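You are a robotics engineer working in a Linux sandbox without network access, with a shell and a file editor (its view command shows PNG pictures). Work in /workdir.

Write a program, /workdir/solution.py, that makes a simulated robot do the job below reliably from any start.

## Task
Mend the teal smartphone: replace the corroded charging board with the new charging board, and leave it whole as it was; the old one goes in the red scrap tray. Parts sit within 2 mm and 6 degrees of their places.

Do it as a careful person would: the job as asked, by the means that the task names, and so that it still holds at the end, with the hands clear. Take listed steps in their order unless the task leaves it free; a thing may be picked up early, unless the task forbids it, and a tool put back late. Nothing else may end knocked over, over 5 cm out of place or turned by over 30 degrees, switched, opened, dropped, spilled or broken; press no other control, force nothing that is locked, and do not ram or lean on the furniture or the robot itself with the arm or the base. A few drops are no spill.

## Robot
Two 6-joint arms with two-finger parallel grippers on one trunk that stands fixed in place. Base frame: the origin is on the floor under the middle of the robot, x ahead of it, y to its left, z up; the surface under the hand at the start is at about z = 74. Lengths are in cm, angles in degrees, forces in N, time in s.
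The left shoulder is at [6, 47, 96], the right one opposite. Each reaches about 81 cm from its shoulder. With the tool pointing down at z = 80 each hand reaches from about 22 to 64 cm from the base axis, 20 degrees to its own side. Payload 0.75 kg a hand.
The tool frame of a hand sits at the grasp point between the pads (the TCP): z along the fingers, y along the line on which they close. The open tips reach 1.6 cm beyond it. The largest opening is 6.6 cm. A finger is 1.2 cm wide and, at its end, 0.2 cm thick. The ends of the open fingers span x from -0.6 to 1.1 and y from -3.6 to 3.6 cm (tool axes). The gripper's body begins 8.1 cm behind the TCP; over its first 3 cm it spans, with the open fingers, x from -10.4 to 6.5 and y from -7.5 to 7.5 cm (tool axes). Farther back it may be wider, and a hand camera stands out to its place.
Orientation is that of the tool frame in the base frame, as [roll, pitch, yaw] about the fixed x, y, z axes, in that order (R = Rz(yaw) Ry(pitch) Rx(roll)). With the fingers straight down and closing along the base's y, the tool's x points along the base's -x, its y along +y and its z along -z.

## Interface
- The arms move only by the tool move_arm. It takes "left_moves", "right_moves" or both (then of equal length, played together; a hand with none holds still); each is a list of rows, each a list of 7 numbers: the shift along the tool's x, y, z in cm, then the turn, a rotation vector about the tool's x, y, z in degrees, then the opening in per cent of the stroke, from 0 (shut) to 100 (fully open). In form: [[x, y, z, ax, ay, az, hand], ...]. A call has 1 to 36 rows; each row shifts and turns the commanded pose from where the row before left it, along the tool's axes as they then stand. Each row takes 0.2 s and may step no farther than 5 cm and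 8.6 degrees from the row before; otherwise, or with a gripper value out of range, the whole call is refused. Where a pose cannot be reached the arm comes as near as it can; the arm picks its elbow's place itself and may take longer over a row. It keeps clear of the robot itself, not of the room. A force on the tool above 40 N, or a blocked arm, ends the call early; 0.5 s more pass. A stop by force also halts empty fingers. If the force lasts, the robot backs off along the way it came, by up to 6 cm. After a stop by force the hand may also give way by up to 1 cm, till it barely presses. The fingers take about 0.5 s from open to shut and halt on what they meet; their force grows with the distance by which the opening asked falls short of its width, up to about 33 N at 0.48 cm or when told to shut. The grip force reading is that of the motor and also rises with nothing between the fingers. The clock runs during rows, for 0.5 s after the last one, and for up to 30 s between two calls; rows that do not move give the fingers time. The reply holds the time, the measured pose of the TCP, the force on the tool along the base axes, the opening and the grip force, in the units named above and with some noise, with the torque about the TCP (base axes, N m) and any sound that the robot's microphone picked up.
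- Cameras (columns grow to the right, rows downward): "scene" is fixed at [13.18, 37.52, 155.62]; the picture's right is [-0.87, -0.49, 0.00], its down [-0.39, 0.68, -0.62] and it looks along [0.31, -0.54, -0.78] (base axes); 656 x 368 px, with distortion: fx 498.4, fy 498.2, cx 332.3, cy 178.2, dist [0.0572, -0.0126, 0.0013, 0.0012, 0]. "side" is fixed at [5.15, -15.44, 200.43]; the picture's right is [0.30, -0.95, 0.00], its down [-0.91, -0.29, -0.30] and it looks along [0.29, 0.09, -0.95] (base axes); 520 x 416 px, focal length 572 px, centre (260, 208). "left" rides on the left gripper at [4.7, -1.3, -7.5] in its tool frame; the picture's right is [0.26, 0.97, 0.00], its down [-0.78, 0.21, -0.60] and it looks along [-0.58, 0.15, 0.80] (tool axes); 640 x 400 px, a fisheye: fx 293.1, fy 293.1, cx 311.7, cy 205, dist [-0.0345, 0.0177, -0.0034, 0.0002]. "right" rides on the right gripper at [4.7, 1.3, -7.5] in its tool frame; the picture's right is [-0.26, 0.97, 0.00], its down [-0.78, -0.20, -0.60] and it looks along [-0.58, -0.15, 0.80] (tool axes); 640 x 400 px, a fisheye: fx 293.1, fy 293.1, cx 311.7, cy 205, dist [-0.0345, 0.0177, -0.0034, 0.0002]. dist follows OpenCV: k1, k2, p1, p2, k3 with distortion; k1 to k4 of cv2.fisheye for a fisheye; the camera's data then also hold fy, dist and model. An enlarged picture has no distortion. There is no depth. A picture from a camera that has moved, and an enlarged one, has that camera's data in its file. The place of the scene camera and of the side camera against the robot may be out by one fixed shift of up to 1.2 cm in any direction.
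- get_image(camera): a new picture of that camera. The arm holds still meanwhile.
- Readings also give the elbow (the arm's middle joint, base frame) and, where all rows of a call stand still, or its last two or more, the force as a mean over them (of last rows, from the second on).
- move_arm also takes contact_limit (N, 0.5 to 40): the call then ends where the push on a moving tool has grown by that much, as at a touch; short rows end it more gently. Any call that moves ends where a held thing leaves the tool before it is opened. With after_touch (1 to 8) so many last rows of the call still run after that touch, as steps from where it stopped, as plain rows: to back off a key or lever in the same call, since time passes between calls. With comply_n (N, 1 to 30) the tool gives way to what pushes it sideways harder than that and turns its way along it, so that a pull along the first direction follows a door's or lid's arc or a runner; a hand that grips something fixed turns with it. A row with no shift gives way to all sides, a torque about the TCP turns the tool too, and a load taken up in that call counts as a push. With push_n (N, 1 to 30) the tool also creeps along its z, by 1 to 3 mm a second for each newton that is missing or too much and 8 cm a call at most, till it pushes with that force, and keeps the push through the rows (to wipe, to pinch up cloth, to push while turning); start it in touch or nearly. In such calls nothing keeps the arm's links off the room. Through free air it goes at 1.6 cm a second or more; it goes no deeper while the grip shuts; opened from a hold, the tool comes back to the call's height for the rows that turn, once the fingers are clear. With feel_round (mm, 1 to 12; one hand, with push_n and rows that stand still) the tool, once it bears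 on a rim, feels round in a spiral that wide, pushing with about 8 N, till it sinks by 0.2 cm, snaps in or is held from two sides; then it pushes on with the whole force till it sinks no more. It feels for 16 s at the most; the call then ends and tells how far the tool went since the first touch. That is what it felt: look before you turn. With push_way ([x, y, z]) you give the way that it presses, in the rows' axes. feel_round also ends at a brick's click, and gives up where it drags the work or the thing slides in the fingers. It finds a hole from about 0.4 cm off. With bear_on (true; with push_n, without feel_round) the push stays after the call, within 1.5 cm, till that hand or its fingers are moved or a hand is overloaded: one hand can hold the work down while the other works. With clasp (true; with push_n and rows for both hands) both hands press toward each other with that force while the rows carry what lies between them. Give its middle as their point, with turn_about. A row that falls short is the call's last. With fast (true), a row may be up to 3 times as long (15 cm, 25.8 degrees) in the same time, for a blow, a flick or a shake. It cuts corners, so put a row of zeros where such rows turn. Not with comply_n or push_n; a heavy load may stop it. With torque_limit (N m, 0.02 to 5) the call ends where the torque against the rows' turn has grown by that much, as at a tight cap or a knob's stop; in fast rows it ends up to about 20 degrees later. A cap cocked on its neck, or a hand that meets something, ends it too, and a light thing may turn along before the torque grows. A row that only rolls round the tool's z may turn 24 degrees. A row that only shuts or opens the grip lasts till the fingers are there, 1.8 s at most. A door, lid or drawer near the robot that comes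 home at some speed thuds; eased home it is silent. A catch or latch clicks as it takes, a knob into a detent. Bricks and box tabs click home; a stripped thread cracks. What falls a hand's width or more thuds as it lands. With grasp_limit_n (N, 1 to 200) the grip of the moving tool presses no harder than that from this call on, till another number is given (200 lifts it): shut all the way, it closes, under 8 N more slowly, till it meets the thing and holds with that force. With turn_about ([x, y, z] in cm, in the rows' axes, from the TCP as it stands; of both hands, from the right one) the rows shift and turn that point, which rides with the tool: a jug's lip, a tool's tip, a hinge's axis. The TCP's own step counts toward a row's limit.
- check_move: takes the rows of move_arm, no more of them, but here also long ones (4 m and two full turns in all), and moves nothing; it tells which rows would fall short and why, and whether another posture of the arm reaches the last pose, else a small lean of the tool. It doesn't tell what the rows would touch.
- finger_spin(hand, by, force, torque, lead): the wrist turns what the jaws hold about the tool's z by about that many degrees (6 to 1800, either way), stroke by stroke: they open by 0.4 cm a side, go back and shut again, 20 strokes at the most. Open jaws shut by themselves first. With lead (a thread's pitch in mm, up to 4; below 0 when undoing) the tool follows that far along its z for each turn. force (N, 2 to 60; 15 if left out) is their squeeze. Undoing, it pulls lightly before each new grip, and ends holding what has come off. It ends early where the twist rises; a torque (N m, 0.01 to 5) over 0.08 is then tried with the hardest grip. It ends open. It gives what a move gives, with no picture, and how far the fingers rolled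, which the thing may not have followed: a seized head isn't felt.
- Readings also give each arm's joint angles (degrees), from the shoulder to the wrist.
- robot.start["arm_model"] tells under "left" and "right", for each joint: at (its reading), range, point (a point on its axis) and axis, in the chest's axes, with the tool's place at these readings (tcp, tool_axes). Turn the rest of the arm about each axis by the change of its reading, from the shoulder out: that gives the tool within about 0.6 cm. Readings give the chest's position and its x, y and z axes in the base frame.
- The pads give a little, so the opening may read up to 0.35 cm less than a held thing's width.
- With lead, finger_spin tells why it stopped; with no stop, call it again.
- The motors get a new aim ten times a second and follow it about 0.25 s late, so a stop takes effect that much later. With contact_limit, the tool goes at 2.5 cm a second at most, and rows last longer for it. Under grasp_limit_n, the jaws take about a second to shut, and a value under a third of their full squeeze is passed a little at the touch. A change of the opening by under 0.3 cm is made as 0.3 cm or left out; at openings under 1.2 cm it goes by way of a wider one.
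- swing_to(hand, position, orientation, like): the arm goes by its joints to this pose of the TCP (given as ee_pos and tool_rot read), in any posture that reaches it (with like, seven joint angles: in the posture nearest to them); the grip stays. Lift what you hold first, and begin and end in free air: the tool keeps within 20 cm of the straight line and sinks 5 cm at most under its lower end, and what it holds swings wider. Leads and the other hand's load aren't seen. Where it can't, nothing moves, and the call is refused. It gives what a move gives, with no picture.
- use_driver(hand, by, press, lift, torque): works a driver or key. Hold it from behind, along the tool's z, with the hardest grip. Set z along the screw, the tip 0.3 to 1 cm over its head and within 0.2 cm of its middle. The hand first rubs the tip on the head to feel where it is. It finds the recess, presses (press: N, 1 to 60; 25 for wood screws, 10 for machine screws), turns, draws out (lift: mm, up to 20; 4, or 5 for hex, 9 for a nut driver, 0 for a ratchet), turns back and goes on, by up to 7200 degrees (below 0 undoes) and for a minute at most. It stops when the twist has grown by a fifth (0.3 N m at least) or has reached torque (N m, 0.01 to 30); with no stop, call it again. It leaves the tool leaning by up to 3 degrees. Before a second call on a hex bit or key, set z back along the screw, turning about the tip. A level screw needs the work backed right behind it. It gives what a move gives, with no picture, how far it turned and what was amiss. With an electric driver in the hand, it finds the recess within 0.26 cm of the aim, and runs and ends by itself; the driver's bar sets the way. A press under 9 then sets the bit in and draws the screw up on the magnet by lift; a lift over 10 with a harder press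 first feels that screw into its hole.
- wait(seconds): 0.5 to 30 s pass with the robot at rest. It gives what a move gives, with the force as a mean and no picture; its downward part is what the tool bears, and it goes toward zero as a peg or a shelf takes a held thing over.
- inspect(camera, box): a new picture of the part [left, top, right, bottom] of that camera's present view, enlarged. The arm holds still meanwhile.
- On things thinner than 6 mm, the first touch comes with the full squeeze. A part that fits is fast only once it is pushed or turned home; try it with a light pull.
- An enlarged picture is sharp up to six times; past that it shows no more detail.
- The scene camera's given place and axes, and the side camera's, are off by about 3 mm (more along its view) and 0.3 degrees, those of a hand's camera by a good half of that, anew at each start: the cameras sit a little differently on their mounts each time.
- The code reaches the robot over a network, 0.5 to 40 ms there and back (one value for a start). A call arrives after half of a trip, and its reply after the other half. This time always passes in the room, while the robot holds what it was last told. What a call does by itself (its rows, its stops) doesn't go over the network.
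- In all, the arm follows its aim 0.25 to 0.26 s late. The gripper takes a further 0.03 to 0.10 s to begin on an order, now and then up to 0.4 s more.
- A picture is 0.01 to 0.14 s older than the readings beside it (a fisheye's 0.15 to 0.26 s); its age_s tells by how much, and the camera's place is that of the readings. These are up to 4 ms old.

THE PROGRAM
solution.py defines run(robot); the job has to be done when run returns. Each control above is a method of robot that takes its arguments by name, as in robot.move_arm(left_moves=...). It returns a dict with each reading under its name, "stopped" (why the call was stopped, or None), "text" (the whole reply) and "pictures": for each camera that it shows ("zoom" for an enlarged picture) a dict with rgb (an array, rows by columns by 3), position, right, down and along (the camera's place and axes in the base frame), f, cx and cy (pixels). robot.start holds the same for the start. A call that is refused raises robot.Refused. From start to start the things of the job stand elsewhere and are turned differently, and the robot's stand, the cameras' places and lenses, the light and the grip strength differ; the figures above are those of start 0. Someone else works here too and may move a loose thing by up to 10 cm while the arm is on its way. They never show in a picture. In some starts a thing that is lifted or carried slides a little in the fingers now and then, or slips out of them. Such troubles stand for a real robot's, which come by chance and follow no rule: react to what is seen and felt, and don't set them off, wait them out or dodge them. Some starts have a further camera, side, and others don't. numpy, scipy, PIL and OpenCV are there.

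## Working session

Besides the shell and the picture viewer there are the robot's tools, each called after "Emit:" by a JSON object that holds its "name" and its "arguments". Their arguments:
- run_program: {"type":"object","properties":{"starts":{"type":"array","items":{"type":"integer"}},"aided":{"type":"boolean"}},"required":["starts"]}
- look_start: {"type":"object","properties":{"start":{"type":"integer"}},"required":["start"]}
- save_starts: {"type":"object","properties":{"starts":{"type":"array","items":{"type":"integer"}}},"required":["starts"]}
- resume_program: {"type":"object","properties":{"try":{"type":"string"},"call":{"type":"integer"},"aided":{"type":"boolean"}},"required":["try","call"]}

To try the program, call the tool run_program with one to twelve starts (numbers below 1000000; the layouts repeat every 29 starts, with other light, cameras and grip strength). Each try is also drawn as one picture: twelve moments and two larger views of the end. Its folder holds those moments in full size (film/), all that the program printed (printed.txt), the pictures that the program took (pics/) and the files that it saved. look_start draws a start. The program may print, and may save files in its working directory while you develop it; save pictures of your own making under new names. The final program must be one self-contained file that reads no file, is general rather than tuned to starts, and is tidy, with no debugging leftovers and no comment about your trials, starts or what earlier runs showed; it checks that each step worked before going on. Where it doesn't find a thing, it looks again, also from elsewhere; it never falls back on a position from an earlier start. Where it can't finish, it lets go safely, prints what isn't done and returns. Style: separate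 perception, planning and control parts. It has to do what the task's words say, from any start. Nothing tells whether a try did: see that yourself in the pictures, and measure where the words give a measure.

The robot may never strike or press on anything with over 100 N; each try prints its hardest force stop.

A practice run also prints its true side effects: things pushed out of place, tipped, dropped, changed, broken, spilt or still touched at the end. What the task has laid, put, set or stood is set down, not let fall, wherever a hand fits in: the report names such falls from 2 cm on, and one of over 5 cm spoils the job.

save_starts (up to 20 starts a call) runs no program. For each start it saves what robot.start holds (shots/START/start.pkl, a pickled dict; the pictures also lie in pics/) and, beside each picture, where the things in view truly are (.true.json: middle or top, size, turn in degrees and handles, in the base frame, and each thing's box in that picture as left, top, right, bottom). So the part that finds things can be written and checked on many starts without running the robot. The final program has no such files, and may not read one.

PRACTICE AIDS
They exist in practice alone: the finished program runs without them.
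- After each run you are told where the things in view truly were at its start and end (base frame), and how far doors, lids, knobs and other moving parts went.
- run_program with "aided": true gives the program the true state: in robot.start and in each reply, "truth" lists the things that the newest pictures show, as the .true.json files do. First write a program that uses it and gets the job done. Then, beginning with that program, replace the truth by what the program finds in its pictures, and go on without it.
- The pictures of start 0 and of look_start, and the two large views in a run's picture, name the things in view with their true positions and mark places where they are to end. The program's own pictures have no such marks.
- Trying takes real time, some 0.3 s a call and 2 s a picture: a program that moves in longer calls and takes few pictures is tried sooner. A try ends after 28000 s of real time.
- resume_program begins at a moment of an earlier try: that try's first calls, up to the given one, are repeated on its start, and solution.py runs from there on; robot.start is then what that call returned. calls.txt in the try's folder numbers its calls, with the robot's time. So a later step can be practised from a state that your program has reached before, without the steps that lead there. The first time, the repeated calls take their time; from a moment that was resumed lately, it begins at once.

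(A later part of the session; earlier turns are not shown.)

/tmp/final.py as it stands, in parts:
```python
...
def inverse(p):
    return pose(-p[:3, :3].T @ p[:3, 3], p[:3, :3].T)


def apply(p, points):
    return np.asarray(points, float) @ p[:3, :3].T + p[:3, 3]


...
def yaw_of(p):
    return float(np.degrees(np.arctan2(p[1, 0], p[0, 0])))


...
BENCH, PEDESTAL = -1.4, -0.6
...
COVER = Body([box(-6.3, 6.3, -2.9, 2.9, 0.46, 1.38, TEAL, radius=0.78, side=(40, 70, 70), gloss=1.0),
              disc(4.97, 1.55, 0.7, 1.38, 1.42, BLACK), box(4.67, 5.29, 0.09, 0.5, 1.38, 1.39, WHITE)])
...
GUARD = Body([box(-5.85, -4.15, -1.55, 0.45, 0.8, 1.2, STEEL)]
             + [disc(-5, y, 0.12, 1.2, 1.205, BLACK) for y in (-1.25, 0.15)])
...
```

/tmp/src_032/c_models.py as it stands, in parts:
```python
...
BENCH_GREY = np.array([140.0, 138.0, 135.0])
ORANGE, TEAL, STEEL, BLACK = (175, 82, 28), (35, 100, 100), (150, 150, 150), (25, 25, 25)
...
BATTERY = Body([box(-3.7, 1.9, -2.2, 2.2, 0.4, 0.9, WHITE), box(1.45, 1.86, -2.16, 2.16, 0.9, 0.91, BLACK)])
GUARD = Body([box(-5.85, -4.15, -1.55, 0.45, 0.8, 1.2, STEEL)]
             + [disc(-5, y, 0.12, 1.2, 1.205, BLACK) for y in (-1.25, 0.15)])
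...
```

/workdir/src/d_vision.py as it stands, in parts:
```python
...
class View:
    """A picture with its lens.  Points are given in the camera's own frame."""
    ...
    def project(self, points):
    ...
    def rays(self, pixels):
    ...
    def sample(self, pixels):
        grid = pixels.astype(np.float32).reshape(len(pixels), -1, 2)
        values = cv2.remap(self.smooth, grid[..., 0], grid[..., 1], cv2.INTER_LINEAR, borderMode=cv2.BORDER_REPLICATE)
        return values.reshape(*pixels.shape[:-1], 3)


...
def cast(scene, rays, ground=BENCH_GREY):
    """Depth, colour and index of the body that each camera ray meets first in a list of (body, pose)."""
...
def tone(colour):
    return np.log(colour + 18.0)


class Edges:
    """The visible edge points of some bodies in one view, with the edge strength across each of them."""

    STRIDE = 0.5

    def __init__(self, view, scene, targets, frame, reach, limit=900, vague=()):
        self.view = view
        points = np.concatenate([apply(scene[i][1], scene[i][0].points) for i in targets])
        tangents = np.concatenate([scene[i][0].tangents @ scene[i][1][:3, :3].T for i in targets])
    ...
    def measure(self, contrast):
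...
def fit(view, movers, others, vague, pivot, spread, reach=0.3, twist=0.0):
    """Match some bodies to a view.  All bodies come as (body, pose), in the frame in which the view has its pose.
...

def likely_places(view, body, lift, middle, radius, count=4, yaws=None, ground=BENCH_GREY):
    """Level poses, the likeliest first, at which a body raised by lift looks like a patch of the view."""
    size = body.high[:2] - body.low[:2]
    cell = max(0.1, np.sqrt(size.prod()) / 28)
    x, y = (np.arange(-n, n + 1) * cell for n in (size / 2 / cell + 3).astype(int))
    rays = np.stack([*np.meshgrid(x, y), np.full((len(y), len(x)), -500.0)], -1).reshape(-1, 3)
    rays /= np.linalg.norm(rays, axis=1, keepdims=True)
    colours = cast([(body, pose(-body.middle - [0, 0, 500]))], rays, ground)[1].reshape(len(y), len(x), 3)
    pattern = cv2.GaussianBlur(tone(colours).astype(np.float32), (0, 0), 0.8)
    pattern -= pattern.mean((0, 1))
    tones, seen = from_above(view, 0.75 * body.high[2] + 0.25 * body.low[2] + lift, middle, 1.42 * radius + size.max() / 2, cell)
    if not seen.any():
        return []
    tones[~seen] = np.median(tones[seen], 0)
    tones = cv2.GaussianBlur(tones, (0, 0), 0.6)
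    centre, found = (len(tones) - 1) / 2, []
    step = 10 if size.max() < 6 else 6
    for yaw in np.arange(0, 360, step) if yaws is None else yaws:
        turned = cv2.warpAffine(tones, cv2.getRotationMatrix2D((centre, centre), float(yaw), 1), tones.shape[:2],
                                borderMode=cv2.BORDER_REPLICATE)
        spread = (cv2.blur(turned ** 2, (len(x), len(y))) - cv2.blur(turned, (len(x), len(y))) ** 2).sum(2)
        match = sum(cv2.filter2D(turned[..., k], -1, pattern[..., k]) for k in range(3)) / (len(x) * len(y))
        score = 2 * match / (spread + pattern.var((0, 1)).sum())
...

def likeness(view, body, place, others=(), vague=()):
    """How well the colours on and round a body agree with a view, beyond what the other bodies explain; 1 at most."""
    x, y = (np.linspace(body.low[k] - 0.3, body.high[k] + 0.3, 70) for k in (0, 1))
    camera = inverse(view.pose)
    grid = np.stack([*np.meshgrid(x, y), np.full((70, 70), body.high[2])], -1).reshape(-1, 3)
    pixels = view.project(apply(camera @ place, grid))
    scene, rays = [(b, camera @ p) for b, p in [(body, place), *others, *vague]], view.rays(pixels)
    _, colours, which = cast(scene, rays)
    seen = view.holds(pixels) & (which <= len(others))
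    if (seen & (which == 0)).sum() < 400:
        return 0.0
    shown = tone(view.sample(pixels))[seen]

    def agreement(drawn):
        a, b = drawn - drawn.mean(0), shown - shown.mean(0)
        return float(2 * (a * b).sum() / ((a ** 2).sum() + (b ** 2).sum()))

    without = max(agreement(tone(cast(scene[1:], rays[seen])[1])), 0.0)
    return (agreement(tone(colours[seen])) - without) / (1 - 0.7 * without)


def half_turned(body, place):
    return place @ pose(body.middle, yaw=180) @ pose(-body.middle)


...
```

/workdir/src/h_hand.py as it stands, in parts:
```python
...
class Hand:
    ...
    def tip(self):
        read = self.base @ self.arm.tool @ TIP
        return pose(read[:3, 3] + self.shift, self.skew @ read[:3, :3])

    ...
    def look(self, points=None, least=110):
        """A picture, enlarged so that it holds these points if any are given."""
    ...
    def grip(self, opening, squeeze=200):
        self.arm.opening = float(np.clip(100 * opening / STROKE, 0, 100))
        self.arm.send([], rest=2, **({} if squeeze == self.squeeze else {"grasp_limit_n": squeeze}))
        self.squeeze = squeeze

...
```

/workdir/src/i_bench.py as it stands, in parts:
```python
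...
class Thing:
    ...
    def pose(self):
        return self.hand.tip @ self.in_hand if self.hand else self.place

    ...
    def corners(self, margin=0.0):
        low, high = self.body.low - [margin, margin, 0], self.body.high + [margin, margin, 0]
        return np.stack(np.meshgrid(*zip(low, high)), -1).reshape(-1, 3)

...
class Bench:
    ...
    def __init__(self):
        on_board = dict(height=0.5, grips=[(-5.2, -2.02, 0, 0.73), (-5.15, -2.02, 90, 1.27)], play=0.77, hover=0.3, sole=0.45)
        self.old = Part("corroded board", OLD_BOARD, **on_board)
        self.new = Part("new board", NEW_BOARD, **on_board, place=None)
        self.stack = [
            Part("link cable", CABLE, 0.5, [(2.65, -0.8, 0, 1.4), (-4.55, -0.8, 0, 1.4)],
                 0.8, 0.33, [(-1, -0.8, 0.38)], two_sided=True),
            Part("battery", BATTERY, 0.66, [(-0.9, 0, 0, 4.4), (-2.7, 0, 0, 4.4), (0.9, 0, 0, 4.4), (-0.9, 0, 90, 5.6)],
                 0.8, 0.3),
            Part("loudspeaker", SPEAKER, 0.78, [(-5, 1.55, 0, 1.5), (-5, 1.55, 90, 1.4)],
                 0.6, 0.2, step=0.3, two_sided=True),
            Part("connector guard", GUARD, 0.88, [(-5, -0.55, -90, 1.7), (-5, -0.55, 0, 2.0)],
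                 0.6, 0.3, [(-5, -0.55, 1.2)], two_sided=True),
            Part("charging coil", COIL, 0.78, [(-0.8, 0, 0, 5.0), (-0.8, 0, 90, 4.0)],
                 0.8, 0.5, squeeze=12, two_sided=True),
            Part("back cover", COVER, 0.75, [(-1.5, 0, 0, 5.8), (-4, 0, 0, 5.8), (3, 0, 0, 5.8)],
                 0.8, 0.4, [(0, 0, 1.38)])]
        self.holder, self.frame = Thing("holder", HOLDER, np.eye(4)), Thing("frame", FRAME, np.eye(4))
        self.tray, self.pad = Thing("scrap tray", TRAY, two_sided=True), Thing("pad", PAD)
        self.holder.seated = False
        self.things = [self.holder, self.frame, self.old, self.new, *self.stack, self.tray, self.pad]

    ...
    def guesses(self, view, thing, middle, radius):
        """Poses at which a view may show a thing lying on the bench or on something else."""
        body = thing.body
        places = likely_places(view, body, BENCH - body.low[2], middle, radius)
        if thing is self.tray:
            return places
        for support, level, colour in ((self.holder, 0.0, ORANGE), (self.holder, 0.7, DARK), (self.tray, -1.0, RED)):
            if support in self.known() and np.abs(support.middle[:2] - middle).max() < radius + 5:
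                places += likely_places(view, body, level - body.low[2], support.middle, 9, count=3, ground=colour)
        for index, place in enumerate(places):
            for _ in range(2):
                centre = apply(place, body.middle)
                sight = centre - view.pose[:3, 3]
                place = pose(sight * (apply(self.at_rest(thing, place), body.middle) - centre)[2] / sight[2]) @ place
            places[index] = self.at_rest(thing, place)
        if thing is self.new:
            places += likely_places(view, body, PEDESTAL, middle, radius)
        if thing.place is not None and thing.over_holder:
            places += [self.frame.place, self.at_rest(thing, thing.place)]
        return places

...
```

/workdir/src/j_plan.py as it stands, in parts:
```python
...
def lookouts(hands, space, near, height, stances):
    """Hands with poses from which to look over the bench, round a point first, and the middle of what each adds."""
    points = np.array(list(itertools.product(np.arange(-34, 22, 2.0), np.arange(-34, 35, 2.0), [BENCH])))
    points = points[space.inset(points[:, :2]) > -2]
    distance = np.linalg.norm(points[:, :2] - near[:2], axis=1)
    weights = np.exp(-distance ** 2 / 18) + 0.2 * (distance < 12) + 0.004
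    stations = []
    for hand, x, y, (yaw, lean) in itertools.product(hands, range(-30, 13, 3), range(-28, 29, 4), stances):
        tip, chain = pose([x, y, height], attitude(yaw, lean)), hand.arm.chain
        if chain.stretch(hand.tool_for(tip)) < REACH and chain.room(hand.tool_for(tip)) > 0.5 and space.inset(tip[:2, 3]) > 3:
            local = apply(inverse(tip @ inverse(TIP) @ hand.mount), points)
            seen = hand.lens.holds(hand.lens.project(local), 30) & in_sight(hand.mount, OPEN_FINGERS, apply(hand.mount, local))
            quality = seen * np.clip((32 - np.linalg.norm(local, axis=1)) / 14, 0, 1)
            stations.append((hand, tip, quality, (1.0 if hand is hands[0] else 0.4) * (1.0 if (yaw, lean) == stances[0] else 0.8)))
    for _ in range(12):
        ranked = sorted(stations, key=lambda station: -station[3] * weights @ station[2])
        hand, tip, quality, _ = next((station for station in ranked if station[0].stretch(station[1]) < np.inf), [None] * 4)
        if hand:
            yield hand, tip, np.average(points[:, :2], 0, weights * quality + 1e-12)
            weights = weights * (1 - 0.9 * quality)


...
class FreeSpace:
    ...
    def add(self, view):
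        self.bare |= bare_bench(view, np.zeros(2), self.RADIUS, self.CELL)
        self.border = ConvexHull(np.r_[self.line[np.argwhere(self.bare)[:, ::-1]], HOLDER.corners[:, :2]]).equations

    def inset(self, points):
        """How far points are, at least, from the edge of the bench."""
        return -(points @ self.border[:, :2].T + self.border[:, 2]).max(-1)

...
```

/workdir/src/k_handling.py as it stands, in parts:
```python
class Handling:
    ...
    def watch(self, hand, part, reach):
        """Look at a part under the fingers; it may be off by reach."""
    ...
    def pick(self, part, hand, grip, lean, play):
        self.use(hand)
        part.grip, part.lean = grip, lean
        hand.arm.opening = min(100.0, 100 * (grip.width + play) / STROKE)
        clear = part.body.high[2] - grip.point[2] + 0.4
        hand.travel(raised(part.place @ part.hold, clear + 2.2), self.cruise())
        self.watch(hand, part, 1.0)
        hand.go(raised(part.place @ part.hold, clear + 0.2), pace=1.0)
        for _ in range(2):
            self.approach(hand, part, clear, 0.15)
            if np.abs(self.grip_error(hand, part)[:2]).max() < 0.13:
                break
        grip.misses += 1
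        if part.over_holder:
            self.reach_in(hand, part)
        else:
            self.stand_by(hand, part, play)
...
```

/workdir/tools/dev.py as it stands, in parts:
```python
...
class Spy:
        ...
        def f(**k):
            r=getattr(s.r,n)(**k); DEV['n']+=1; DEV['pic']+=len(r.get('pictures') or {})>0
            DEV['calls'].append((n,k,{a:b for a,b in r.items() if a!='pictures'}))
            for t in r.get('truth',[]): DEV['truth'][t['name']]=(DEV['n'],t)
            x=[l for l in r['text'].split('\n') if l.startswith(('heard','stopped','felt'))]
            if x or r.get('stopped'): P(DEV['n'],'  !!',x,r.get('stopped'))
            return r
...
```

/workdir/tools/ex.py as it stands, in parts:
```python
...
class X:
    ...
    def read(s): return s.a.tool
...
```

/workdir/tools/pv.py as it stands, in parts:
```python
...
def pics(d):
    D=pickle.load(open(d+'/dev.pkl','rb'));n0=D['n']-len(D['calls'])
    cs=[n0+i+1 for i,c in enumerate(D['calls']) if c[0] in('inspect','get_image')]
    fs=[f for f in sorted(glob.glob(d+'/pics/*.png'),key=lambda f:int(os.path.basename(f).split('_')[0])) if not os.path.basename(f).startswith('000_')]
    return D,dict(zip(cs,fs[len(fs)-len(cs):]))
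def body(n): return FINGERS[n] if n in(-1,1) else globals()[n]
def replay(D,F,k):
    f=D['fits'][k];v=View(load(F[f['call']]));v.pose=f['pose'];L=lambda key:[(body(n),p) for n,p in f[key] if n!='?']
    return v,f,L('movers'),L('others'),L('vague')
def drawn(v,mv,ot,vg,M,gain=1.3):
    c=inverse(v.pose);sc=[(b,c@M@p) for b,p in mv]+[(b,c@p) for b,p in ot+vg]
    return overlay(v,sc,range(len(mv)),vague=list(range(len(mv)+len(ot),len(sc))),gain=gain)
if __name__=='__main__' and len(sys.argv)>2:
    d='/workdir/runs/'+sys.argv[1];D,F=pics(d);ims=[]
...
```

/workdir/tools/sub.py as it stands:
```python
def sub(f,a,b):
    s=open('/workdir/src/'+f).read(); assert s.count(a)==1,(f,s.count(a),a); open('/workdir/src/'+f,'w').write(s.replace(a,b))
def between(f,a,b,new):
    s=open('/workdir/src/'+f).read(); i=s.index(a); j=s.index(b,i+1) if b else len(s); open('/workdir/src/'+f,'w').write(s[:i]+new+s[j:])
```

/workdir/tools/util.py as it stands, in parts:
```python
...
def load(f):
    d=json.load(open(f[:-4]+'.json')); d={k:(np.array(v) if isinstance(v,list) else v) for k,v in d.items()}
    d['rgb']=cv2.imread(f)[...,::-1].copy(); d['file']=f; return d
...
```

View /workdir/view/a.png

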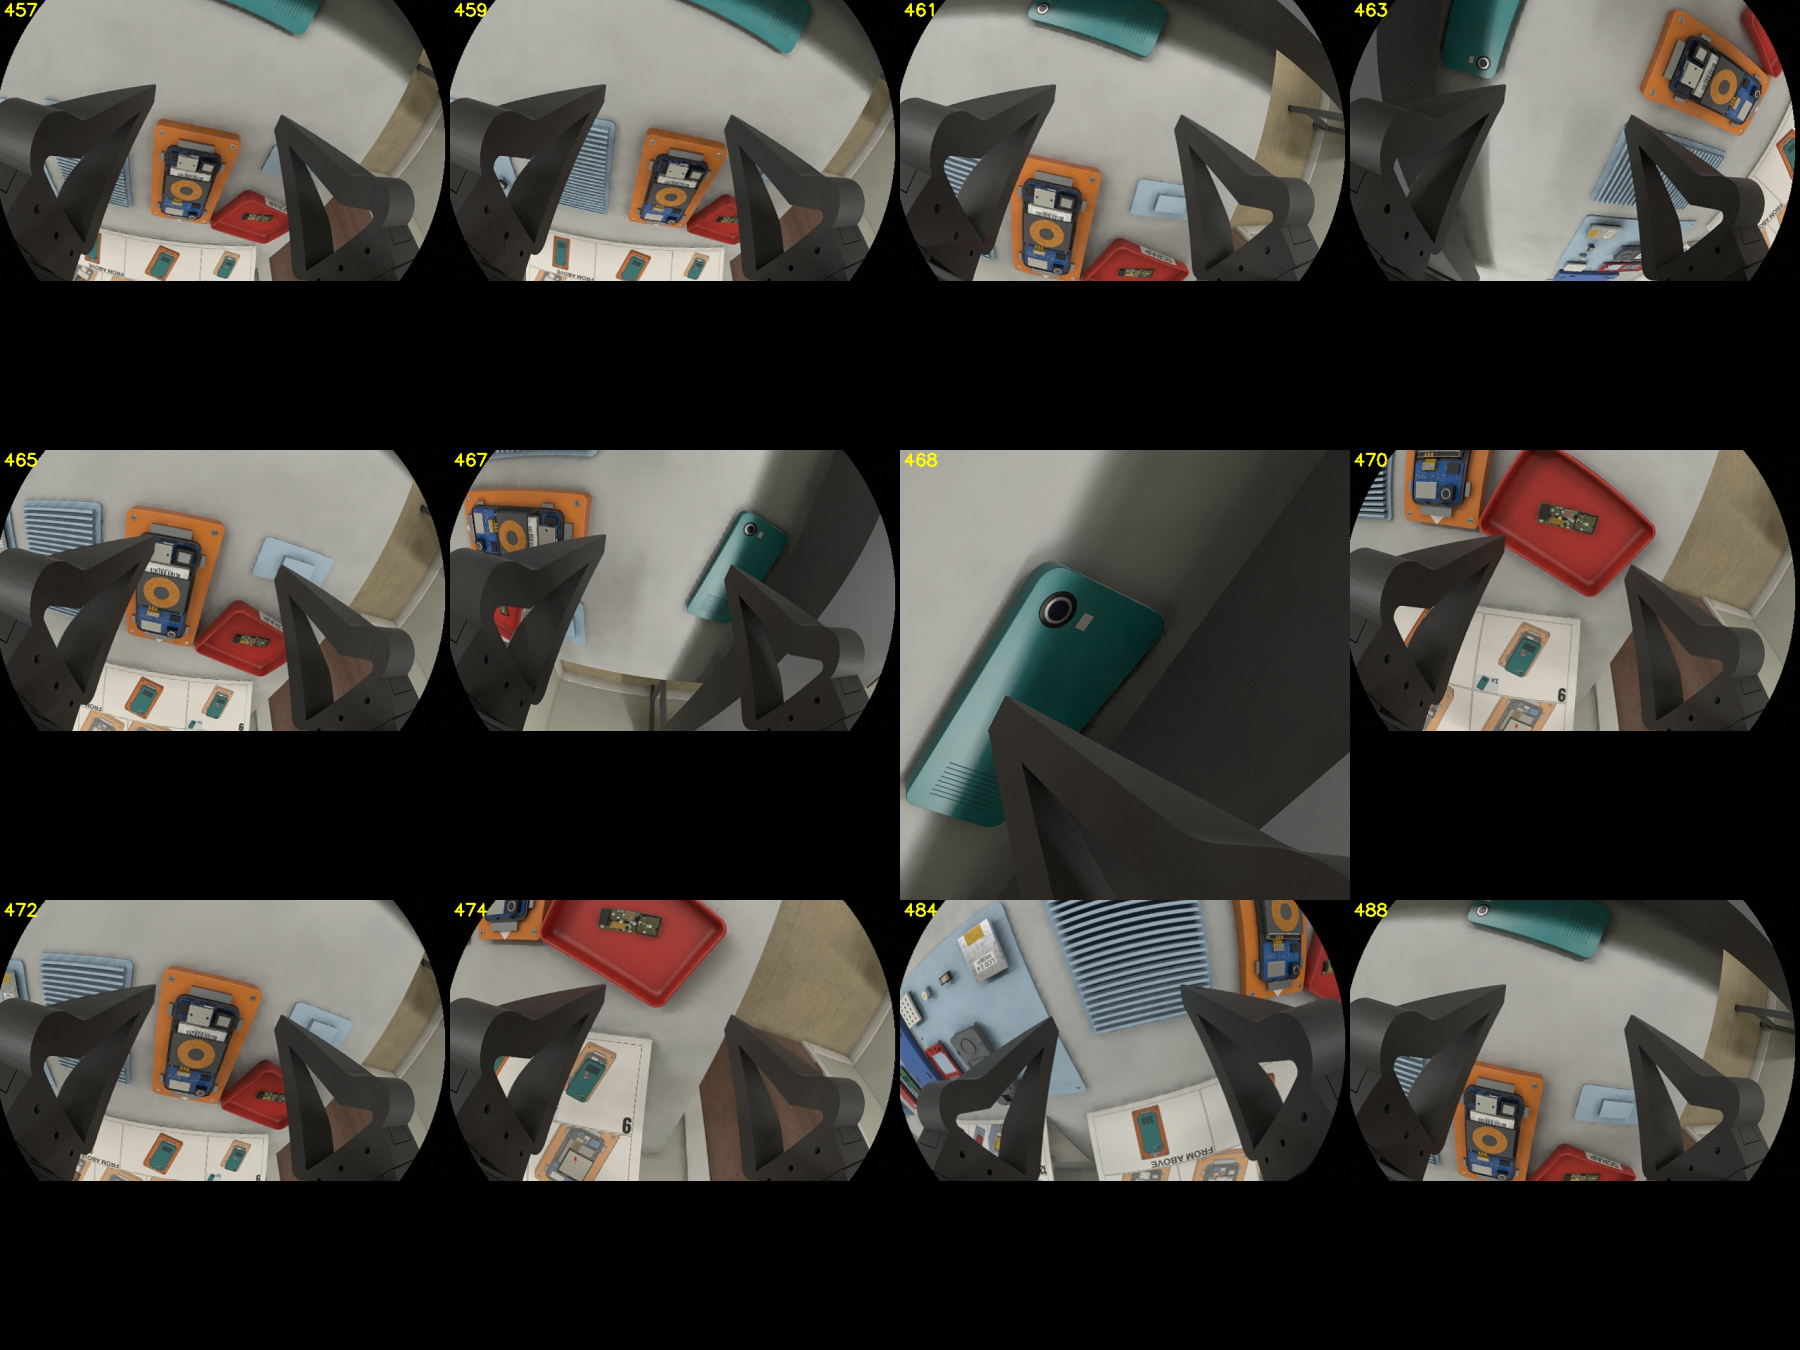

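```bash
cd /workdir && cat > /tmp/b4.py <<'E'
exec(open('/workdir/tools/pv.py').read().split("if __name__")[0])
import re
src=open('/workdir/src/d_vision.py').read()
lk=src[src.index('def likeness'):src.index('def half_turned')]
lp=src[src.index('def likely_places'):src.index('def likeness')]
def variant(w):
    g=dict(globals());g['shade']=lambda t:t-(1-w)*t.mean(-1,keepdims=True)
    exec(lk.replace('a, b = drawn - drawn.mean(0), shown - shown.mean(0)','a, b = shade(drawn - drawn.mean(0)), shade(shown - shown.mean(0))'),g)
    exec(lp.replace('    pattern -= pattern.mean((0, 1))','    pattern = shade(pattern - pattern.mean((0, 1)))').replace('tones = cv2.GaussianBlur(tones, (0, 0), 0.6)','tones = cv2.GaussianBlur(shade(tones), (0, 0), 0.6)'),g)
    return g['likeness'],g['likely_places']
V={w:variant(w) for w in(1,0.5,0.3,0.15)}
if __name__=='__main__':
  d='/workdir/runs/033_start134';D,F=pics(d)
  for c in (461,463,467,468):
    k=[k for k,f in enumerate(D['fits']) if f['call']==c]
    v=View(load(F[c]));v.pose=pose(-np.array([43.8,0.5,75.4]))@v.pose
    if k: v,f,mv,ot,vg=replay(D,F,k[0])
    for w,(L,Pl) in V.items():
        out=[]
        for pl in Pl(v,COVER,BENCH-0.46,np.array([-20.,0]),15):
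            r=fit(v,[(COVER,pl)],[],vg if k else [],pl@pose(COVER.middle),[2,2,.2,1.4,1.4,6],2,6);q=r.motion@pl
            out.append((max(L(v,COVER,o,[],vg if k else []) for o in(q,half_turned(COVER,q))),r.support,*apply(q,COVER.middle)[:2],yaw_of(q)))
        print(c,w,np.array(max(out)).round(2) if out else None)
E
python3 /tmp/b4.py
```

```text
461 1 [  0.     0.    -7.3   -6.37 162.  ]
461 0.5 [  0.24   0.12 -21.94   2.1  -81.69]
461 0.3 [  0.3    0.11 -21.95   1.24 -83.36]
461 0.15 [  0.42   0.11 -21.95   1.22 -83.43]
463 1 [   0.18    0.15  -28.55   -2.79 -179.72]
463 0.5 [   0.15    0.07  -26.04   -2.8  -175.51]
463 0.3 [  0.3    0.28 -22.4    0.05  75.08]
463 0.15 [  0.28   0.06 -25.32  -2.37  23.15]
467 1 [  0.3    0.43 -25.47   0.15  92.55]
467 0.5 [  0.33   0.41 -25.46   0.16  91.86]
467 0.3 [  0.35   0.44 -25.45   0.13  92.68]
467 0.15 [  0.43   0.67 -23.04   0.2  -98.72]
468 1 [  0.3    0.3  -25.45   0.06 -88.04]
468 0.5 [  0.29   0.37 -25.45   0.06  91.95]
468 0.3 [  0.28   0.37 -25.44   0.05  92.  ]
468 0.15 [  0.49   0.49 -22.83   0.1  -98.95]
```

```bash
cd /workdir && cat > /tmp/b5.py <<'E'
exec(open('/workdir/tools/pv.py').read().split("if __name__")[0])
src=open('/workdir/src/d_vision.py').read()
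lk=src[src.index('def likeness'):src.index('def half_turned')]
def variant(w,m):
    g=dict(globals());g['shade']=lambda t:t-(1-w)*t.mean(-1,keepdims=True)
    s=lk.replace('a, b = drawn - drawn.mean(0), shown - shown.mean(0)','a, b = shade(drawn - drawn.mean(0)), shade(shown - shown.mean(0))')
    s=s.replace('    x, y = (np.linspace(body.low[k] - 0.3, body.high[k] + 0.3','    M=max(0.3,%g*(body.high-body.low)[:2].min())\n    x, y = (np.linspace(body.low[k] - M, body.high[k] + M'%m)
    exec(s,g);return g['likeness']
K=[(1,0),(1,0.2),(0.5,0.2),(0.3,0.2),(0.15,0.2)];V=[variant(*k) for k in K]
T={};Fa={}
rng=np.random.default_rng(0)
names=['COVER','COIL','BATTERY','GUARD','SPEAKER','CABLE','NEW_BOARD','OLD_BOARD','TRAY']
for d in sorted(glob.glob('/workdir/runs/03[12]_*')):
    D,F=pics(d);done=set()
    for k,f in enumerate(D['fits']):
        n=f['movers'][0][0]
        if n in names and len(f['movers'])==1 and f['call'] in F and f['reach'] in(0.7,1.0,1.5) and f['twist']>=7 and f['support']>0.55 and (n,f['call']) not in done and np.abs(apply(f['movers'][0][1],body(n).middle)[:2]/[9,5]).max()>1:
            done.add((n,f['call']));v,f,mv,ot,vg=replay(D,F,k)
            T.setdefault(n,[]).append([L(v,mv[0][0],f['motion']@mv[0][1],ot,vg) for L in V])
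    # false: wide anchor views, looking for a part that is not about
    ks=[k for k,f in enumerate(D['fits']) if f['call'] in F and 'zoom' not in F[f['call']] and f['movers'][0][0] in('HOLDER',) and f['reach']>0.5][:1]
    for k in ks:
        v,f,mv,ot,vg=replay(D,F,k);sc=[(b,f['motion']@p) for b,p in mv]+ot
        for n in names[:6]+['OLD_BOARD']:
            b=body(n);best=np.zeros(len(V))
            for pl in likely_places(v,b,BENCH-b.low[2],np.array([0.,0]),22):
                reach=float(np.clip(0.15*np.linalg.norm((b.high-b.low)[:2]),0.5,2))
                r=fit(v,[(b,pl)],sc,vg,pl@pose(b.middle),[reach,reach,.1,1,1,6],reach,6)
                best=np.maximum(best,[L(v,b,r.motion@pl,sc,vg)*min(1,r.support/0.65) for L in V])
            Fa.setdefault(n,[]).append(best)
print(K)
for n in names:
    t=np.array(T.get(n,[[0]*len(V)]));print(n,len(t),'true min',t.min(0).round(2),'med',np.median(t,0).round(2),'false max',np.array(Fa.get(n,[[0]])).max(0).round(2))
d='/workdir/runs/033_start134';D,F=pics(d)
for c in(467,468):
    k=[k for k,f in enumerate(D['fits']) if f['call']==c];v,f,mv,ot,vg=replay(D,F,k[0])
    pl=pose([-23.0,0.2,BENCH-0.46],yaw=-98.7);r=fit(v,[(COVER,pl)],[],vg,pl@pose(COVER.middle),[2,2,.2,1.4,1.4,6],2,6)
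    print(c,r.support,[round(L(v,COVER,r.motion@pl,ot,vg),2) for L in V])
E
time python3 /tmp/b5.py
```

```text
[(1, 0), (1, 0.2), (0.5, 0.2), (0.3, 0.2), (0.15, 0.2)]
COVER 30 true min [0.63 0.77 0.83 0.86 0.86] med [0.83 0.9  0.92 0.93 0.94] false max [0.28 0.4  0.35 0.3  0.25]
COIL 33 true min [0.48 0.59 0.72 0.82 0.89] med [0.88 0.92 0.94 0.96 0.97] false max [0.32 0.44 0.34 0.26 0.2 ]
BATTERY 31 true min [0.65 0.49 0.49 0.47 0.38] med [0.74 0.7  0.69 0.67 0.59] false max [0.75 0.58 0.56 0.51 0.38]
GUARD 31 true min [0.29 0.28 0.28 0.27 0.24] med [0.49 0.47 0.46 0.45 0.37] false max [0.27 0.25 0.22 0.21 0.19]
SPEAKER 31 true min [0.76 0.76 0.75 0.75 0.75] med [0.83 0.83 0.83 0.83 0.82] false max [0.37 0.37 0.34 0.28 0.18]
CABLE 31 true min [0.49 0.49 0.68 0.76 0.81] med [0.93 0.93 0.94 0.94 0.94] false max [0.61 0.61 0.51 0.46 0.44]
NEW_BOARD 22 true min [0.59 0.6  0.52 0.44 0.36] med [0.85 0.86 0.86 0.85 0.85] false max [0]
OLD_BOARD 28 true min [0.67 0.66 0.77 0.81 0.78] med [0.77 0.77 0.84 0.86 0.88] false max [0.7  0.71 0.6  0.48 0.31]
TRAY 16 true min [0.59 0.75 0.79 0.82 0.83] med [0.77 0.89 0.91 0.92 0.93] false max [0]
467 0.7906458797327395 [0.0, 0.13, 0.28, 0.44, 0.62]
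468 0.5360824742268041 [0.04, 0.16, 0.31, 0.48, 0.66]
real	4m20.703s
user	4m25.948s
sys	0m2.557s
```

```bash
cd /workdir && cat > /tmp/b6.py <<'E'
exec(open('/workdir/tools/pv.py').read().split("if __name__")[0])
ims=[];S=[]
for d in sorted(glob.glob('/workdir/runs/03[12]_*')):
    D,F=pics(d);done=set()
    for k,f in enumerate(D['fits']):
        n=f['movers'][0][0]
        if n=='GUARD' and len(f['movers'])==1 and f['call'] in F and f['reach'] in(0.7,1.0,1.5) and f['twist']>=7 and f['support']>0.55 and (n,f['call']) not in done and np.abs(apply(f['movers'][0][1],body(n).middle)[:2]/[9,5]).max()>1:
            done.add((n,f['call']));v,f,mv,ot,vg=replay(D,F,k);pl=f['motion']@mv[0][1]
            S.append((v,pl,ot,vg))
            px=v.project(apply(inverse(v.pose)@pl,GUARD.middle)).astype(int);h=int(1.9*v.focal[0]/np.linalg.norm(apply(inverse(v.pose)@pl,GUARD.middle)))
            im=cv2.getRectSubPix(v.rgb[...,::-1].copy(),(2*h,2*h),tuple(map(float,px)));im=cv2.resize(im,(150,150),interpolation=cv2.INTER_AREA)
            cv2.putText(im,'%s %.2f'%(d[-3:],likeness(v,GUARD,pl,ot,vg)),(2,12),0,0.45,(0,255,255));ims.append(im)
pickle.dump([(v.__dict__,pl,_,__) for v,pl,_,__ in [(a,b,[],[]) for a,b,c,e in S]],open('/tmp/guards.pkl','wb'))
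ims+=[ims[0]*0]*(-len(ims)%11)
cv2.imwrite('/workdir/view/a.png',np.concatenate([np.concatenate(ims[i:i+11],1) for i in range(0,len(ims),11)],0))
E
python3 /tmp/b6.py
```

```text
(no output)
```

View /workdir/view/a.png

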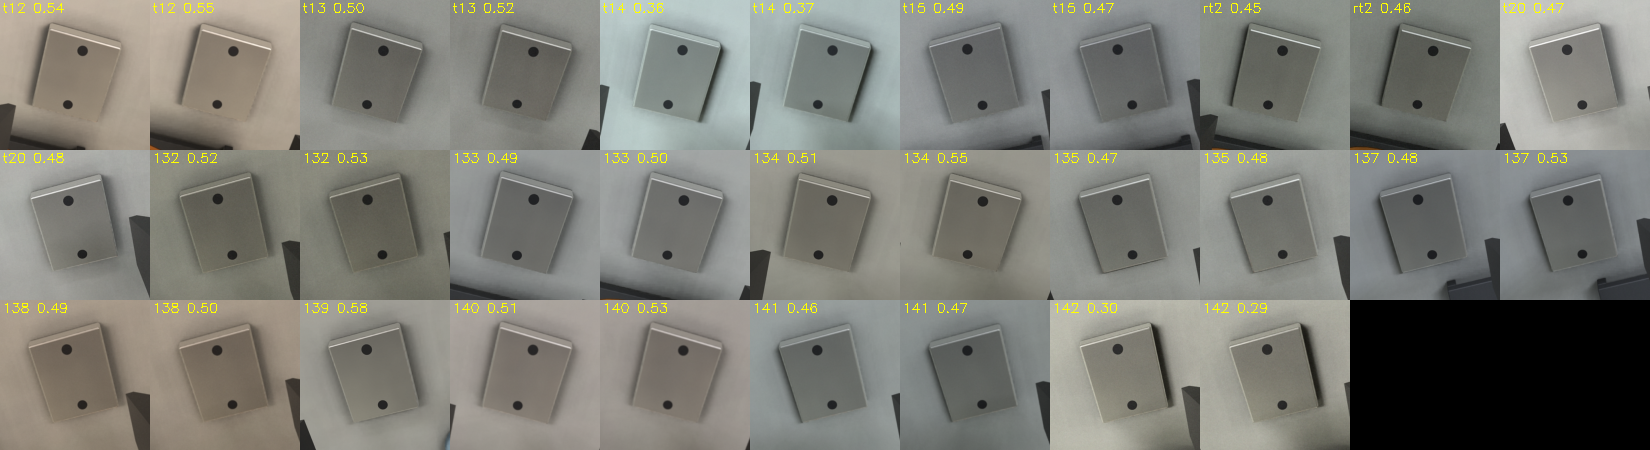

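```bash
cd /workdir && cat > /tmp/e2.py <<'E'
exec(open('/workdir/tools/sub.py').read())
sub('d_vision.py','''class Edges:''','''def unshaded(tones, share):
    """Tones with only a share of their brightness left, so that shadows and glare count for less than colour."""
    return tones - (1 - share) * tones.mean(-1, keepdims=True)


class Edges:''')
sub('d_vision.py','''    x, y = (np.linspace(body.low[k] - 0.3, body.high[k] + 0.3, 70) for k in (0, 1))
''','''    margin = max(0.3, 0.2 * (body.high - body.low)[:2].min())
    x, y = (np.linspace(body.low[k] - margin, body.high[k] + margin, 70) for k in (0, 1))
''')
between('d_vision.py','    shown = tone(view.sample(pixels))[seen]','def half_turned','''    shown, drawn, bare = tone(view.sample(pixels))[seen], tone(colours[seen]), tone(cast(scene[1:], rays[seen])[1])

    def agreement(tones, share):
        a, b = unshaded(tones - tones.mean(0), share), unshaded(shown - shown.mean(0), share)
        return max(float(2 * (a * b).sum() / ((a ** 2).sum() + (b ** 2).sum())), 0.0)

    return max((agreement(drawn, share) - agreement(bare, share)) / (1 - 0.7 * agreement(bare, share)) for share in (0.5, 0.15))


''')
sub('d_vision.py','count=4, yaws=None, ground=BENCH_GREY):','count=4, yaws=None, ground=BENCH_GREY, share=1.0):')
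sub('d_vision.py','''    pattern -= pattern.mean((0, 1))
''','''    pattern = unshaded(pattern - pattern.mean((0, 1)), share)
''')
sub('d_vision.py','tones = cv2.GaussianBlur(tones, (0, 0), 0.6)','tones = cv2.GaussianBlur(unshaded(tones, share), (0, 0), 0.6)')
sub('i_bench.py','''        places = likely_places(view, body, BENCH - body.low[2], middle, radius)
        if thing is self.tray:''','''        places = [place for share in (1.0, 0.15)
                  for place in likely_places(view, body, BENCH - body.low[2], middle, radius, count=3, share=share)]
        if thing is self.tray:''')
sub('c_models.py','0.8, 1.2, STEEL)]','0.8, 1.2, (120, 120, 120), side=(110, 110, 110))]')
sub('j_plan.py','''    points = np.array(list(itertools.product(np.arange(-34, 22, 2.0), np.arange(-34, 35, 2.0), [BENCH])))
    points = points[space.inset(points[:, :2]) > -2]
''','''    def inset(spots):
        """Counts in the strip before the trunk, which lies in too deep a shadow to be on the map."""
        return np.maximum(space.inset(spots), space.inset(spots + [7, 0]))

    points = np.array(list(itertools.product(np.arange(-36, 22, 2.0), np.arange(-34, 35, 2.0), [BENCH])))
    points = points[inset(points[:, :2]) > -2]
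''')
sub('j_plan.py','and space.inset(tip[:2, 3]) > 3:','and inset(tip[:2, 3]) > 3:')
E
python3 /tmp/e2.py && cat > /tmp/b7.py <<'E'
exec(open('/workdir/tools/pv.py').read().split("if __name__")[0])
S=pickle.load(open('/tmp/guards.pkl','rb'));o=[]
for dd,pl,_,_ in S:
    v=View.__new__(View);v.__dict__=dd;o.append(likeness(v,GUARD,pl))
print(np.array(o).round(2))
E
python3 /tmp/b7.py; tools/mk.sh
```

```text
[0.66 0.65 0.72 0.75 0.54 0.53 0.77 0.76 0.58 0.6  0.67 0.66 0.73 0.74 0.77 0.75 0.74 0.77 0.76 0.76 0.69 0.69 0.66 0.73 0.74 0.75 0.75 0.75 0.74 0.36 0.33]
```

Emit:
{"name": "resume_program", "arguments": {"try": "032_start134", "call": 451, "aided": true}}

```text
start 134: the program ran to its end; ended at 758 s after 175 calls; force stops 0; side effects: none; picture: runs/034_start134/film.png
truly, at the start (base frame, cm): new charging board middle [38.0, 13.0, 75.3], turned -90.0 degrees; smartphone frame middle [43.8, 0.5, 76.0], turned -90.0 degrees; teal back cover middle [43.8, 0.5, 76.3], turned -90.0 degrees; scrap top [49.7, 12.4, 74.4], turned -112.0 degrees; red scrap tray middle [49.7, 12.4, 75.1], turned -112.0 degrees; display module middle [40.5, -26.2, 75.3], turned -90.0 degrees; earpiece capsule middle [40.5, -32.3, 75.3], turned -90.0 degrees; round loudspeaker middle [51.0, -26.2, 75.4], turned -90.0 degrees; white torch lamp middle [40.5, -37.0, 75.4], turned -90.0 degrees; grey chassis middle [53.0, -34.0, 75.7], turned -90.0 degrees; rubber keypad middle [40.5, -43.0, 75.4], turned -90.0 degrees; smartphone leaflet middle [72.1, -3.2, 87.3], turned -84.0 degrees
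truly, at the end (base frame, cm): new charging board middle [38.8, 0.5, 75.9], turned -90.0 degrees; white battery middle [42.9, 0.5, 76.0], turned -90.0 degrees; square loudspeaker middle [38.8, 2.1, 76.2], turned -92.0 degrees; charging coil middle [43.0, 0.5, 76.2], turned -90.0 degrees; smartphone frame middle [43.8, 0.5, 76.0], turned -90.0 degrees; amber link cable middle [42.8, -0.3, 75.9], turned -90.0 degrees; connector guard middle [38.8, -0.1, 76.4], turned -90.0 degrees; teal back cover middle [20.6, 0.8, 74.5], turned 172.0 degrees; corroded charging board middle [49.7, 12.3, 74.6], turned -89.0 degrees; scrap top [49.7, 12.4, 74.4], turned -112.0 degrees; white torch lamp middle [40.5, -37.0, 75.4], turned -90.0 degrees; rubber keypad middle [40.5, -43.0, 75.4], turned -90.0 degrees; earpiece capsule middle [40.5, -32.3, 75.3], turned -90.0 degrees; display module middle [40.5, -26.2, 75.3], turned -90.0 degrees; grey chassis middle [53.0, -34.0, 75.7], turned -90.0 degrees; front housing middle [53.0, -43.0, 75.6], turned -90.0 degrees
FAILED Trouble('the back cover is not where it was')
```

```bash
cd /workdir && cat runs/034_start134/out.txt | sed 's/  */ /g' | cut -c1-150 | head -36
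```

```text
===== 14 fit the back cover call 451 real 0 cpu 0
453 resembles back cover 0.02
453 TROUBLE the back cover is not where it was
462 search back cover [-21. 0. 7.] yaw 180.0 0.38 0.44 [-23.07 0.38 -0.74] -98.87 0.66
463 search back cover [-21. 0. 7.] yaw 180.0 0.3 0.5 [-23.08 0.34 -0.99] -98.97 1.46
466 search back cover [-18. -4. 7.] yaw 180.0 0.58 0.48 [-23.14 0.34 -0.92] -99.01 1.06
467 search back cover [-18. -4. 7.] yaw 180.0 0.28 0.55 [-23.05 0.31 -1.02] -97.45 0.31
472 search back cover [-24. -4. 7.] yaw 180.0 0.49 0.57 [-23.16 0.34 -0.87] -98.11 0.39
473 search back cover [-24. -4. 7.] yaw 180.0 0.47 0.41 [-23.42 0.19 -0.8 ] 90.17 0.11
474 search back cover [-24. -4. 7.] yaw 180.0 0.46 0.42 [-23.42 0.21 -0.82] 90.18 0.07
484 calibrate 0.83 [-0.07 -0.23 0.09]
487 calibrate 0.91 [ 0. 0. -0.01]
497 search back cover [-24. -4. 7.] yaw 180.0 0.52 0.58 [-23.18 0.35 -0.89] -97.82 0.66
498 search back cover [-24. -4. 7.] yaw 180.0 0.48 0.41 [-23.41 0.15 -0.87] 90.35 0.08
499 search back cover [-24. -4. 7.] yaw 180.0 0.47 0.42 [-23.41 0.14 -0.85] 90.37 0.23
 T new -5,0,0.5 y0 t0 z0.3 | battery -0.9,0,0.6 y0 t0 z0.4 | spk -5,1.6,0.8 y-2 t0 z0.4 | coil -0.8,0,0.8 y0 t0 z0.6 | frame 0,0,0.6 y0 t0 z0.0 | cabl
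502 resembles back cover 0.75
502 TROUBLE the back cover is not where it was
507 search back cover [-21. 0. 7.] yaw 180.0 0.36 0.49 [-23.03 0.35 -1.09] -98.85 1.65
508 search back cover [-21. 0. 7.] yaw 180.0 0.35 0.48 [-23.03 0.35 -1.11] -98.83 1.55
509 search back cover [-21. 0. 7.] yaw 180.0 0.16 0.15 [-27.62 14.99 -0.89] 89.67 0.34
512 search back cover [-18. -4. 7.] yaw 180.0 0.58 0.49 [-23.09 0.33 -1.06] -98.87 1.35
513 search back cover [-18. -4. 7.] yaw 180.0 0.24 0.55 [-23. 0.3 -1.15] -97.43 0.89
516 search back cover [-24. 4. 7.] yaw 180.0 0.48 0.39 [-23.41 0.45 -0.81] -89.83 0.18
517 search back cover [-24. 4. 7.] yaw 180.0 0.45 0.61 [-23.05 0.31 -1.09] -97.08 0.39
518 search back cover [-24. 4. 7.] yaw 180.0 0.41 0.41 [-23.42 0.45 -0.82] -89.84 0.09
521 search back cover [-24. -4. 7.] yaw 180.0 0.51 0.55 [-23.19 0.39 -0.91] -97.81 0.58
522 search back cover [-24. -4. 7.] yaw 180.0 0.47 0.39 [-23.44 0.18 -0.88] 90.35 0.08
523 search back cover [-24. -4. 7.] yaw 180.0 0.47 0.4 [-23.44 0.18 -0.88] 90.34 0.01
532 search back cover [-21. 4. 7.] yaw 180.0 0.42 0.58 [-22.93 0.31 -1.01] -98.78 1.4
533 search back cover [-21. 4. 7.] yaw 180.0 0.33 0.58 [-22.93 0.3 -1.01] -98.77 1.32
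534 search back cover [-21. 4. 7.] yaw 180.0 0.15 0.14 [-27.44 15.14 -0.86] 89.31 0.35
539 search back cover [ 0. -20. 7.] yaw 180.0 0.18 0.15 [ -1.5 -15.13 -0.37] 90.28 0.98
540 search back cover [ 0. -20. 7.] yaw 180.0 0.18 0.17 [ -2.19 -13.84 -0.37] 90.29 1.11
549 search back cover [-15. -4. 7.] yaw 90.0 0.26 0.17 [-23.31 -2.94 -0.68] -97.82 1.16
550 search back cover [-15. -4. 7.] yaw 90.0 0.23 0.18 [-23.31 -2.93 -0.68] -97.86 1.2
```

```bash
cd /workdir && python3 - <<'E'
import pickle
D=pickle.load(open('/workdir/runs/034_start134/dev.pkl','rb'))
for k,f in enumerate(D['fits']):
    if f['call'] in(497,502,517): print(k,f['call'],f['reach'],round(f['support'],2),f['count'],end=' ; ')
E
grep -c . runs/034_start134/out.txt; grep "resembles\|TROUBLE\|drag" runs/034_start134/out.txt | tr '\n' ';'
```

```text
169 497 2.0 0.48 353 ; 172 502 1.0 0.46 270 ; 173 502 1.0 0.46 270 ; 204 517 2.0 0.51 298 ; 87
453 resembles back cover 0.02;453 TROUBLE the back cover is not where it was;502 resembles back cover 0.75;502 TROUBLE the back cover is not where it was;553 resembles back cover 0.76;553 TROUBLE the back cover is not where it was;571 resembles back cover 0.74;571 TROUBLE the back cover is not where it was;623 resembles back cover 0.74;623 TROUBLE the back cover is not where it was;    self.drag(part);  File "solution.py", line 1554, in drag;
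```

```bash
cd /workdir && python3 tools/pv.py 034_start134 f169 f172 f204
```

```text
(no output)
```

View /workdir/view/a.png

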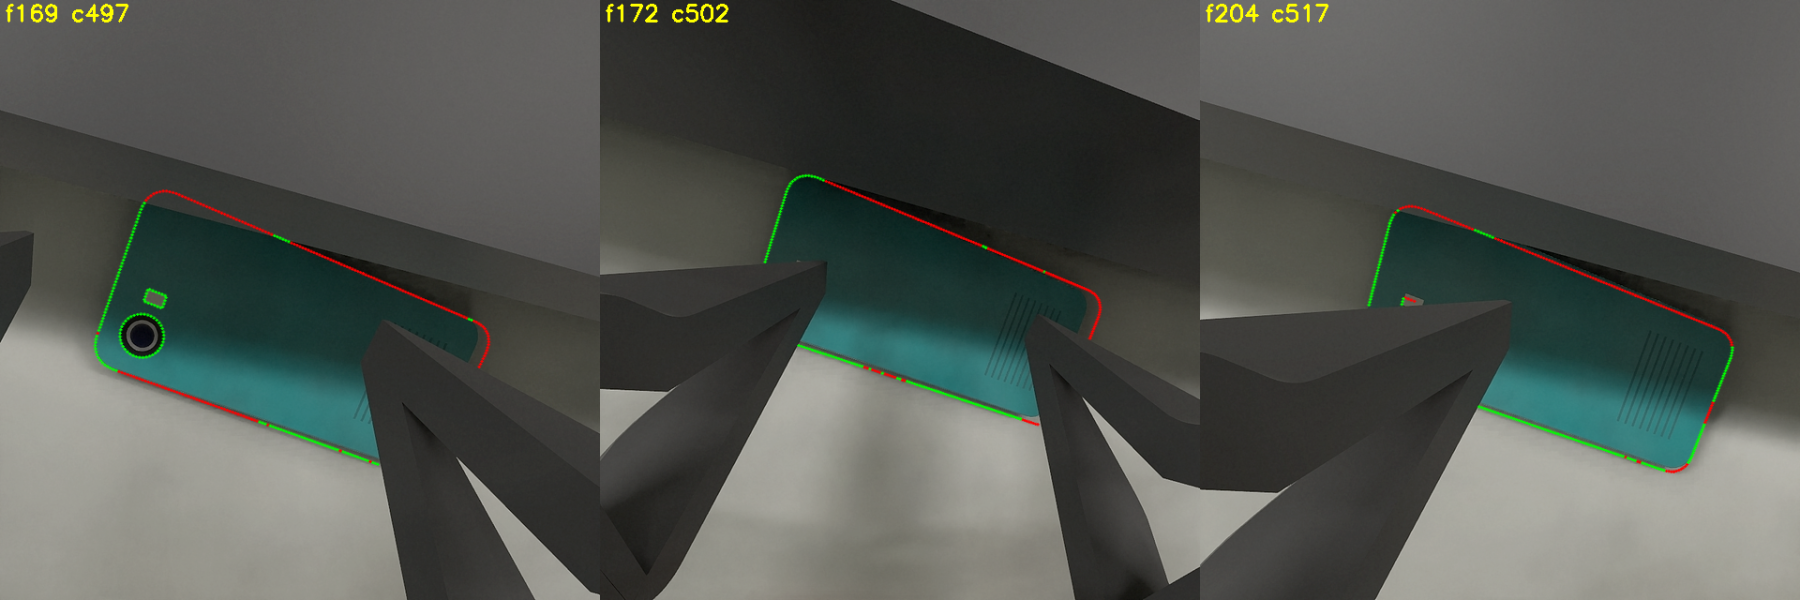

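```bash
cd /workdir && cat > /tmp/e3.py <<'E'
exec(open('/workdir/tools/sub.py').read())
sub('k_handling.py','''        self.watch(hand, part, 1.0)
        hand.grip(0)
''','''        self.bench.measure(hand, hand.look(apply(part.place, part.corners(1.2))), part, 1.0, 10, 0.1, 1.0)
        hand.grip(0)
''')
E
python3 /tmp/e3.py; tools/mk.sh
```

```text
(no output)
```

Emit:
{"name": "resume_program", "arguments": {"try": "032_start134", "call": 451, "aided": true}}

```text
start 134: the program ran to its end; ended at 669 s after 110 calls; force stops 0; side effects: none; picture: runs/035_start134/film.png
truly, at the start (base frame, cm): new charging board middle [38.0, 13.0, 75.3], turned -90.0 degrees; smartphone frame middle [43.8, 0.5, 76.0], turned -90.0 degrees; teal back cover middle [43.8, 0.5, 76.3], turned -90.0 degrees; scrap top [49.7, 12.4, 74.4], turned -112.0 degrees; red scrap tray middle [49.7, 12.4, 75.1], turned -112.0 degrees; display module middle [40.5, -26.2, 75.3], turned -90.0 degrees; earpiece capsule middle [40.5, -32.3, 75.3], turned -90.0 degrees; round loudspeaker middle [51.0, -26.2, 75.4], turned -90.0 degrees; white torch lamp middle [40.5, -37.0, 75.4], turned -90.0 degrees; grey chassis middle [53.0, -34.0, 75.7], turned -90.0 degrees; rubber keypad middle [40.5, -43.0, 75.4], turned -90.0 degrees; smartphone leaflet middle [72.1, -3.2, 87.3], turned -84.0 degrees
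truly, at the end (base frame, cm): new charging board middle [38.8, 0.5, 75.9], turned -90.0 degrees; white battery middle [42.9, 0.5, 76.0], turned -90.0 degrees; square loudspeaker middle [38.8, 2.1, 76.2], turned -92.0 degrees; charging coil middle [43.0, 0.5, 76.2], turned -90.0 degrees; smartphone frame middle [43.8, 0.5, 76.0], turned -90.0 degrees; amber link cable middle [42.8, -0.3, 75.9], turned -90.0 degrees; connector guard middle [38.8, -0.1, 76.4], turned -90.0 degrees; teal back cover middle [43.8, 0.5, 76.3], turned -90.0 degrees; corroded charging board middle [49.7, 12.3, 74.6], turned -89.0 degrees; scrap top [49.7, 12.4, 74.4], turned -112.0 degrees; white torch lamp middle [40.5, -37.0, 75.4], turned -90.0 degrees; rubber keypad middle [40.5, -43.0, 75.4], turned -90.0 degrees; earpiece capsule middle [40.5, -32.3, 75.3], turned -90.0 degrees; display module middle [40.5, -26.2, 75.3], turned -90.0 degrees; grey chassis middle [53.0, -34.0, 75.7], turned -90.0 degrees; front housing middle [53.0, -43.0, 75.6], turned -90.0 degrees
```

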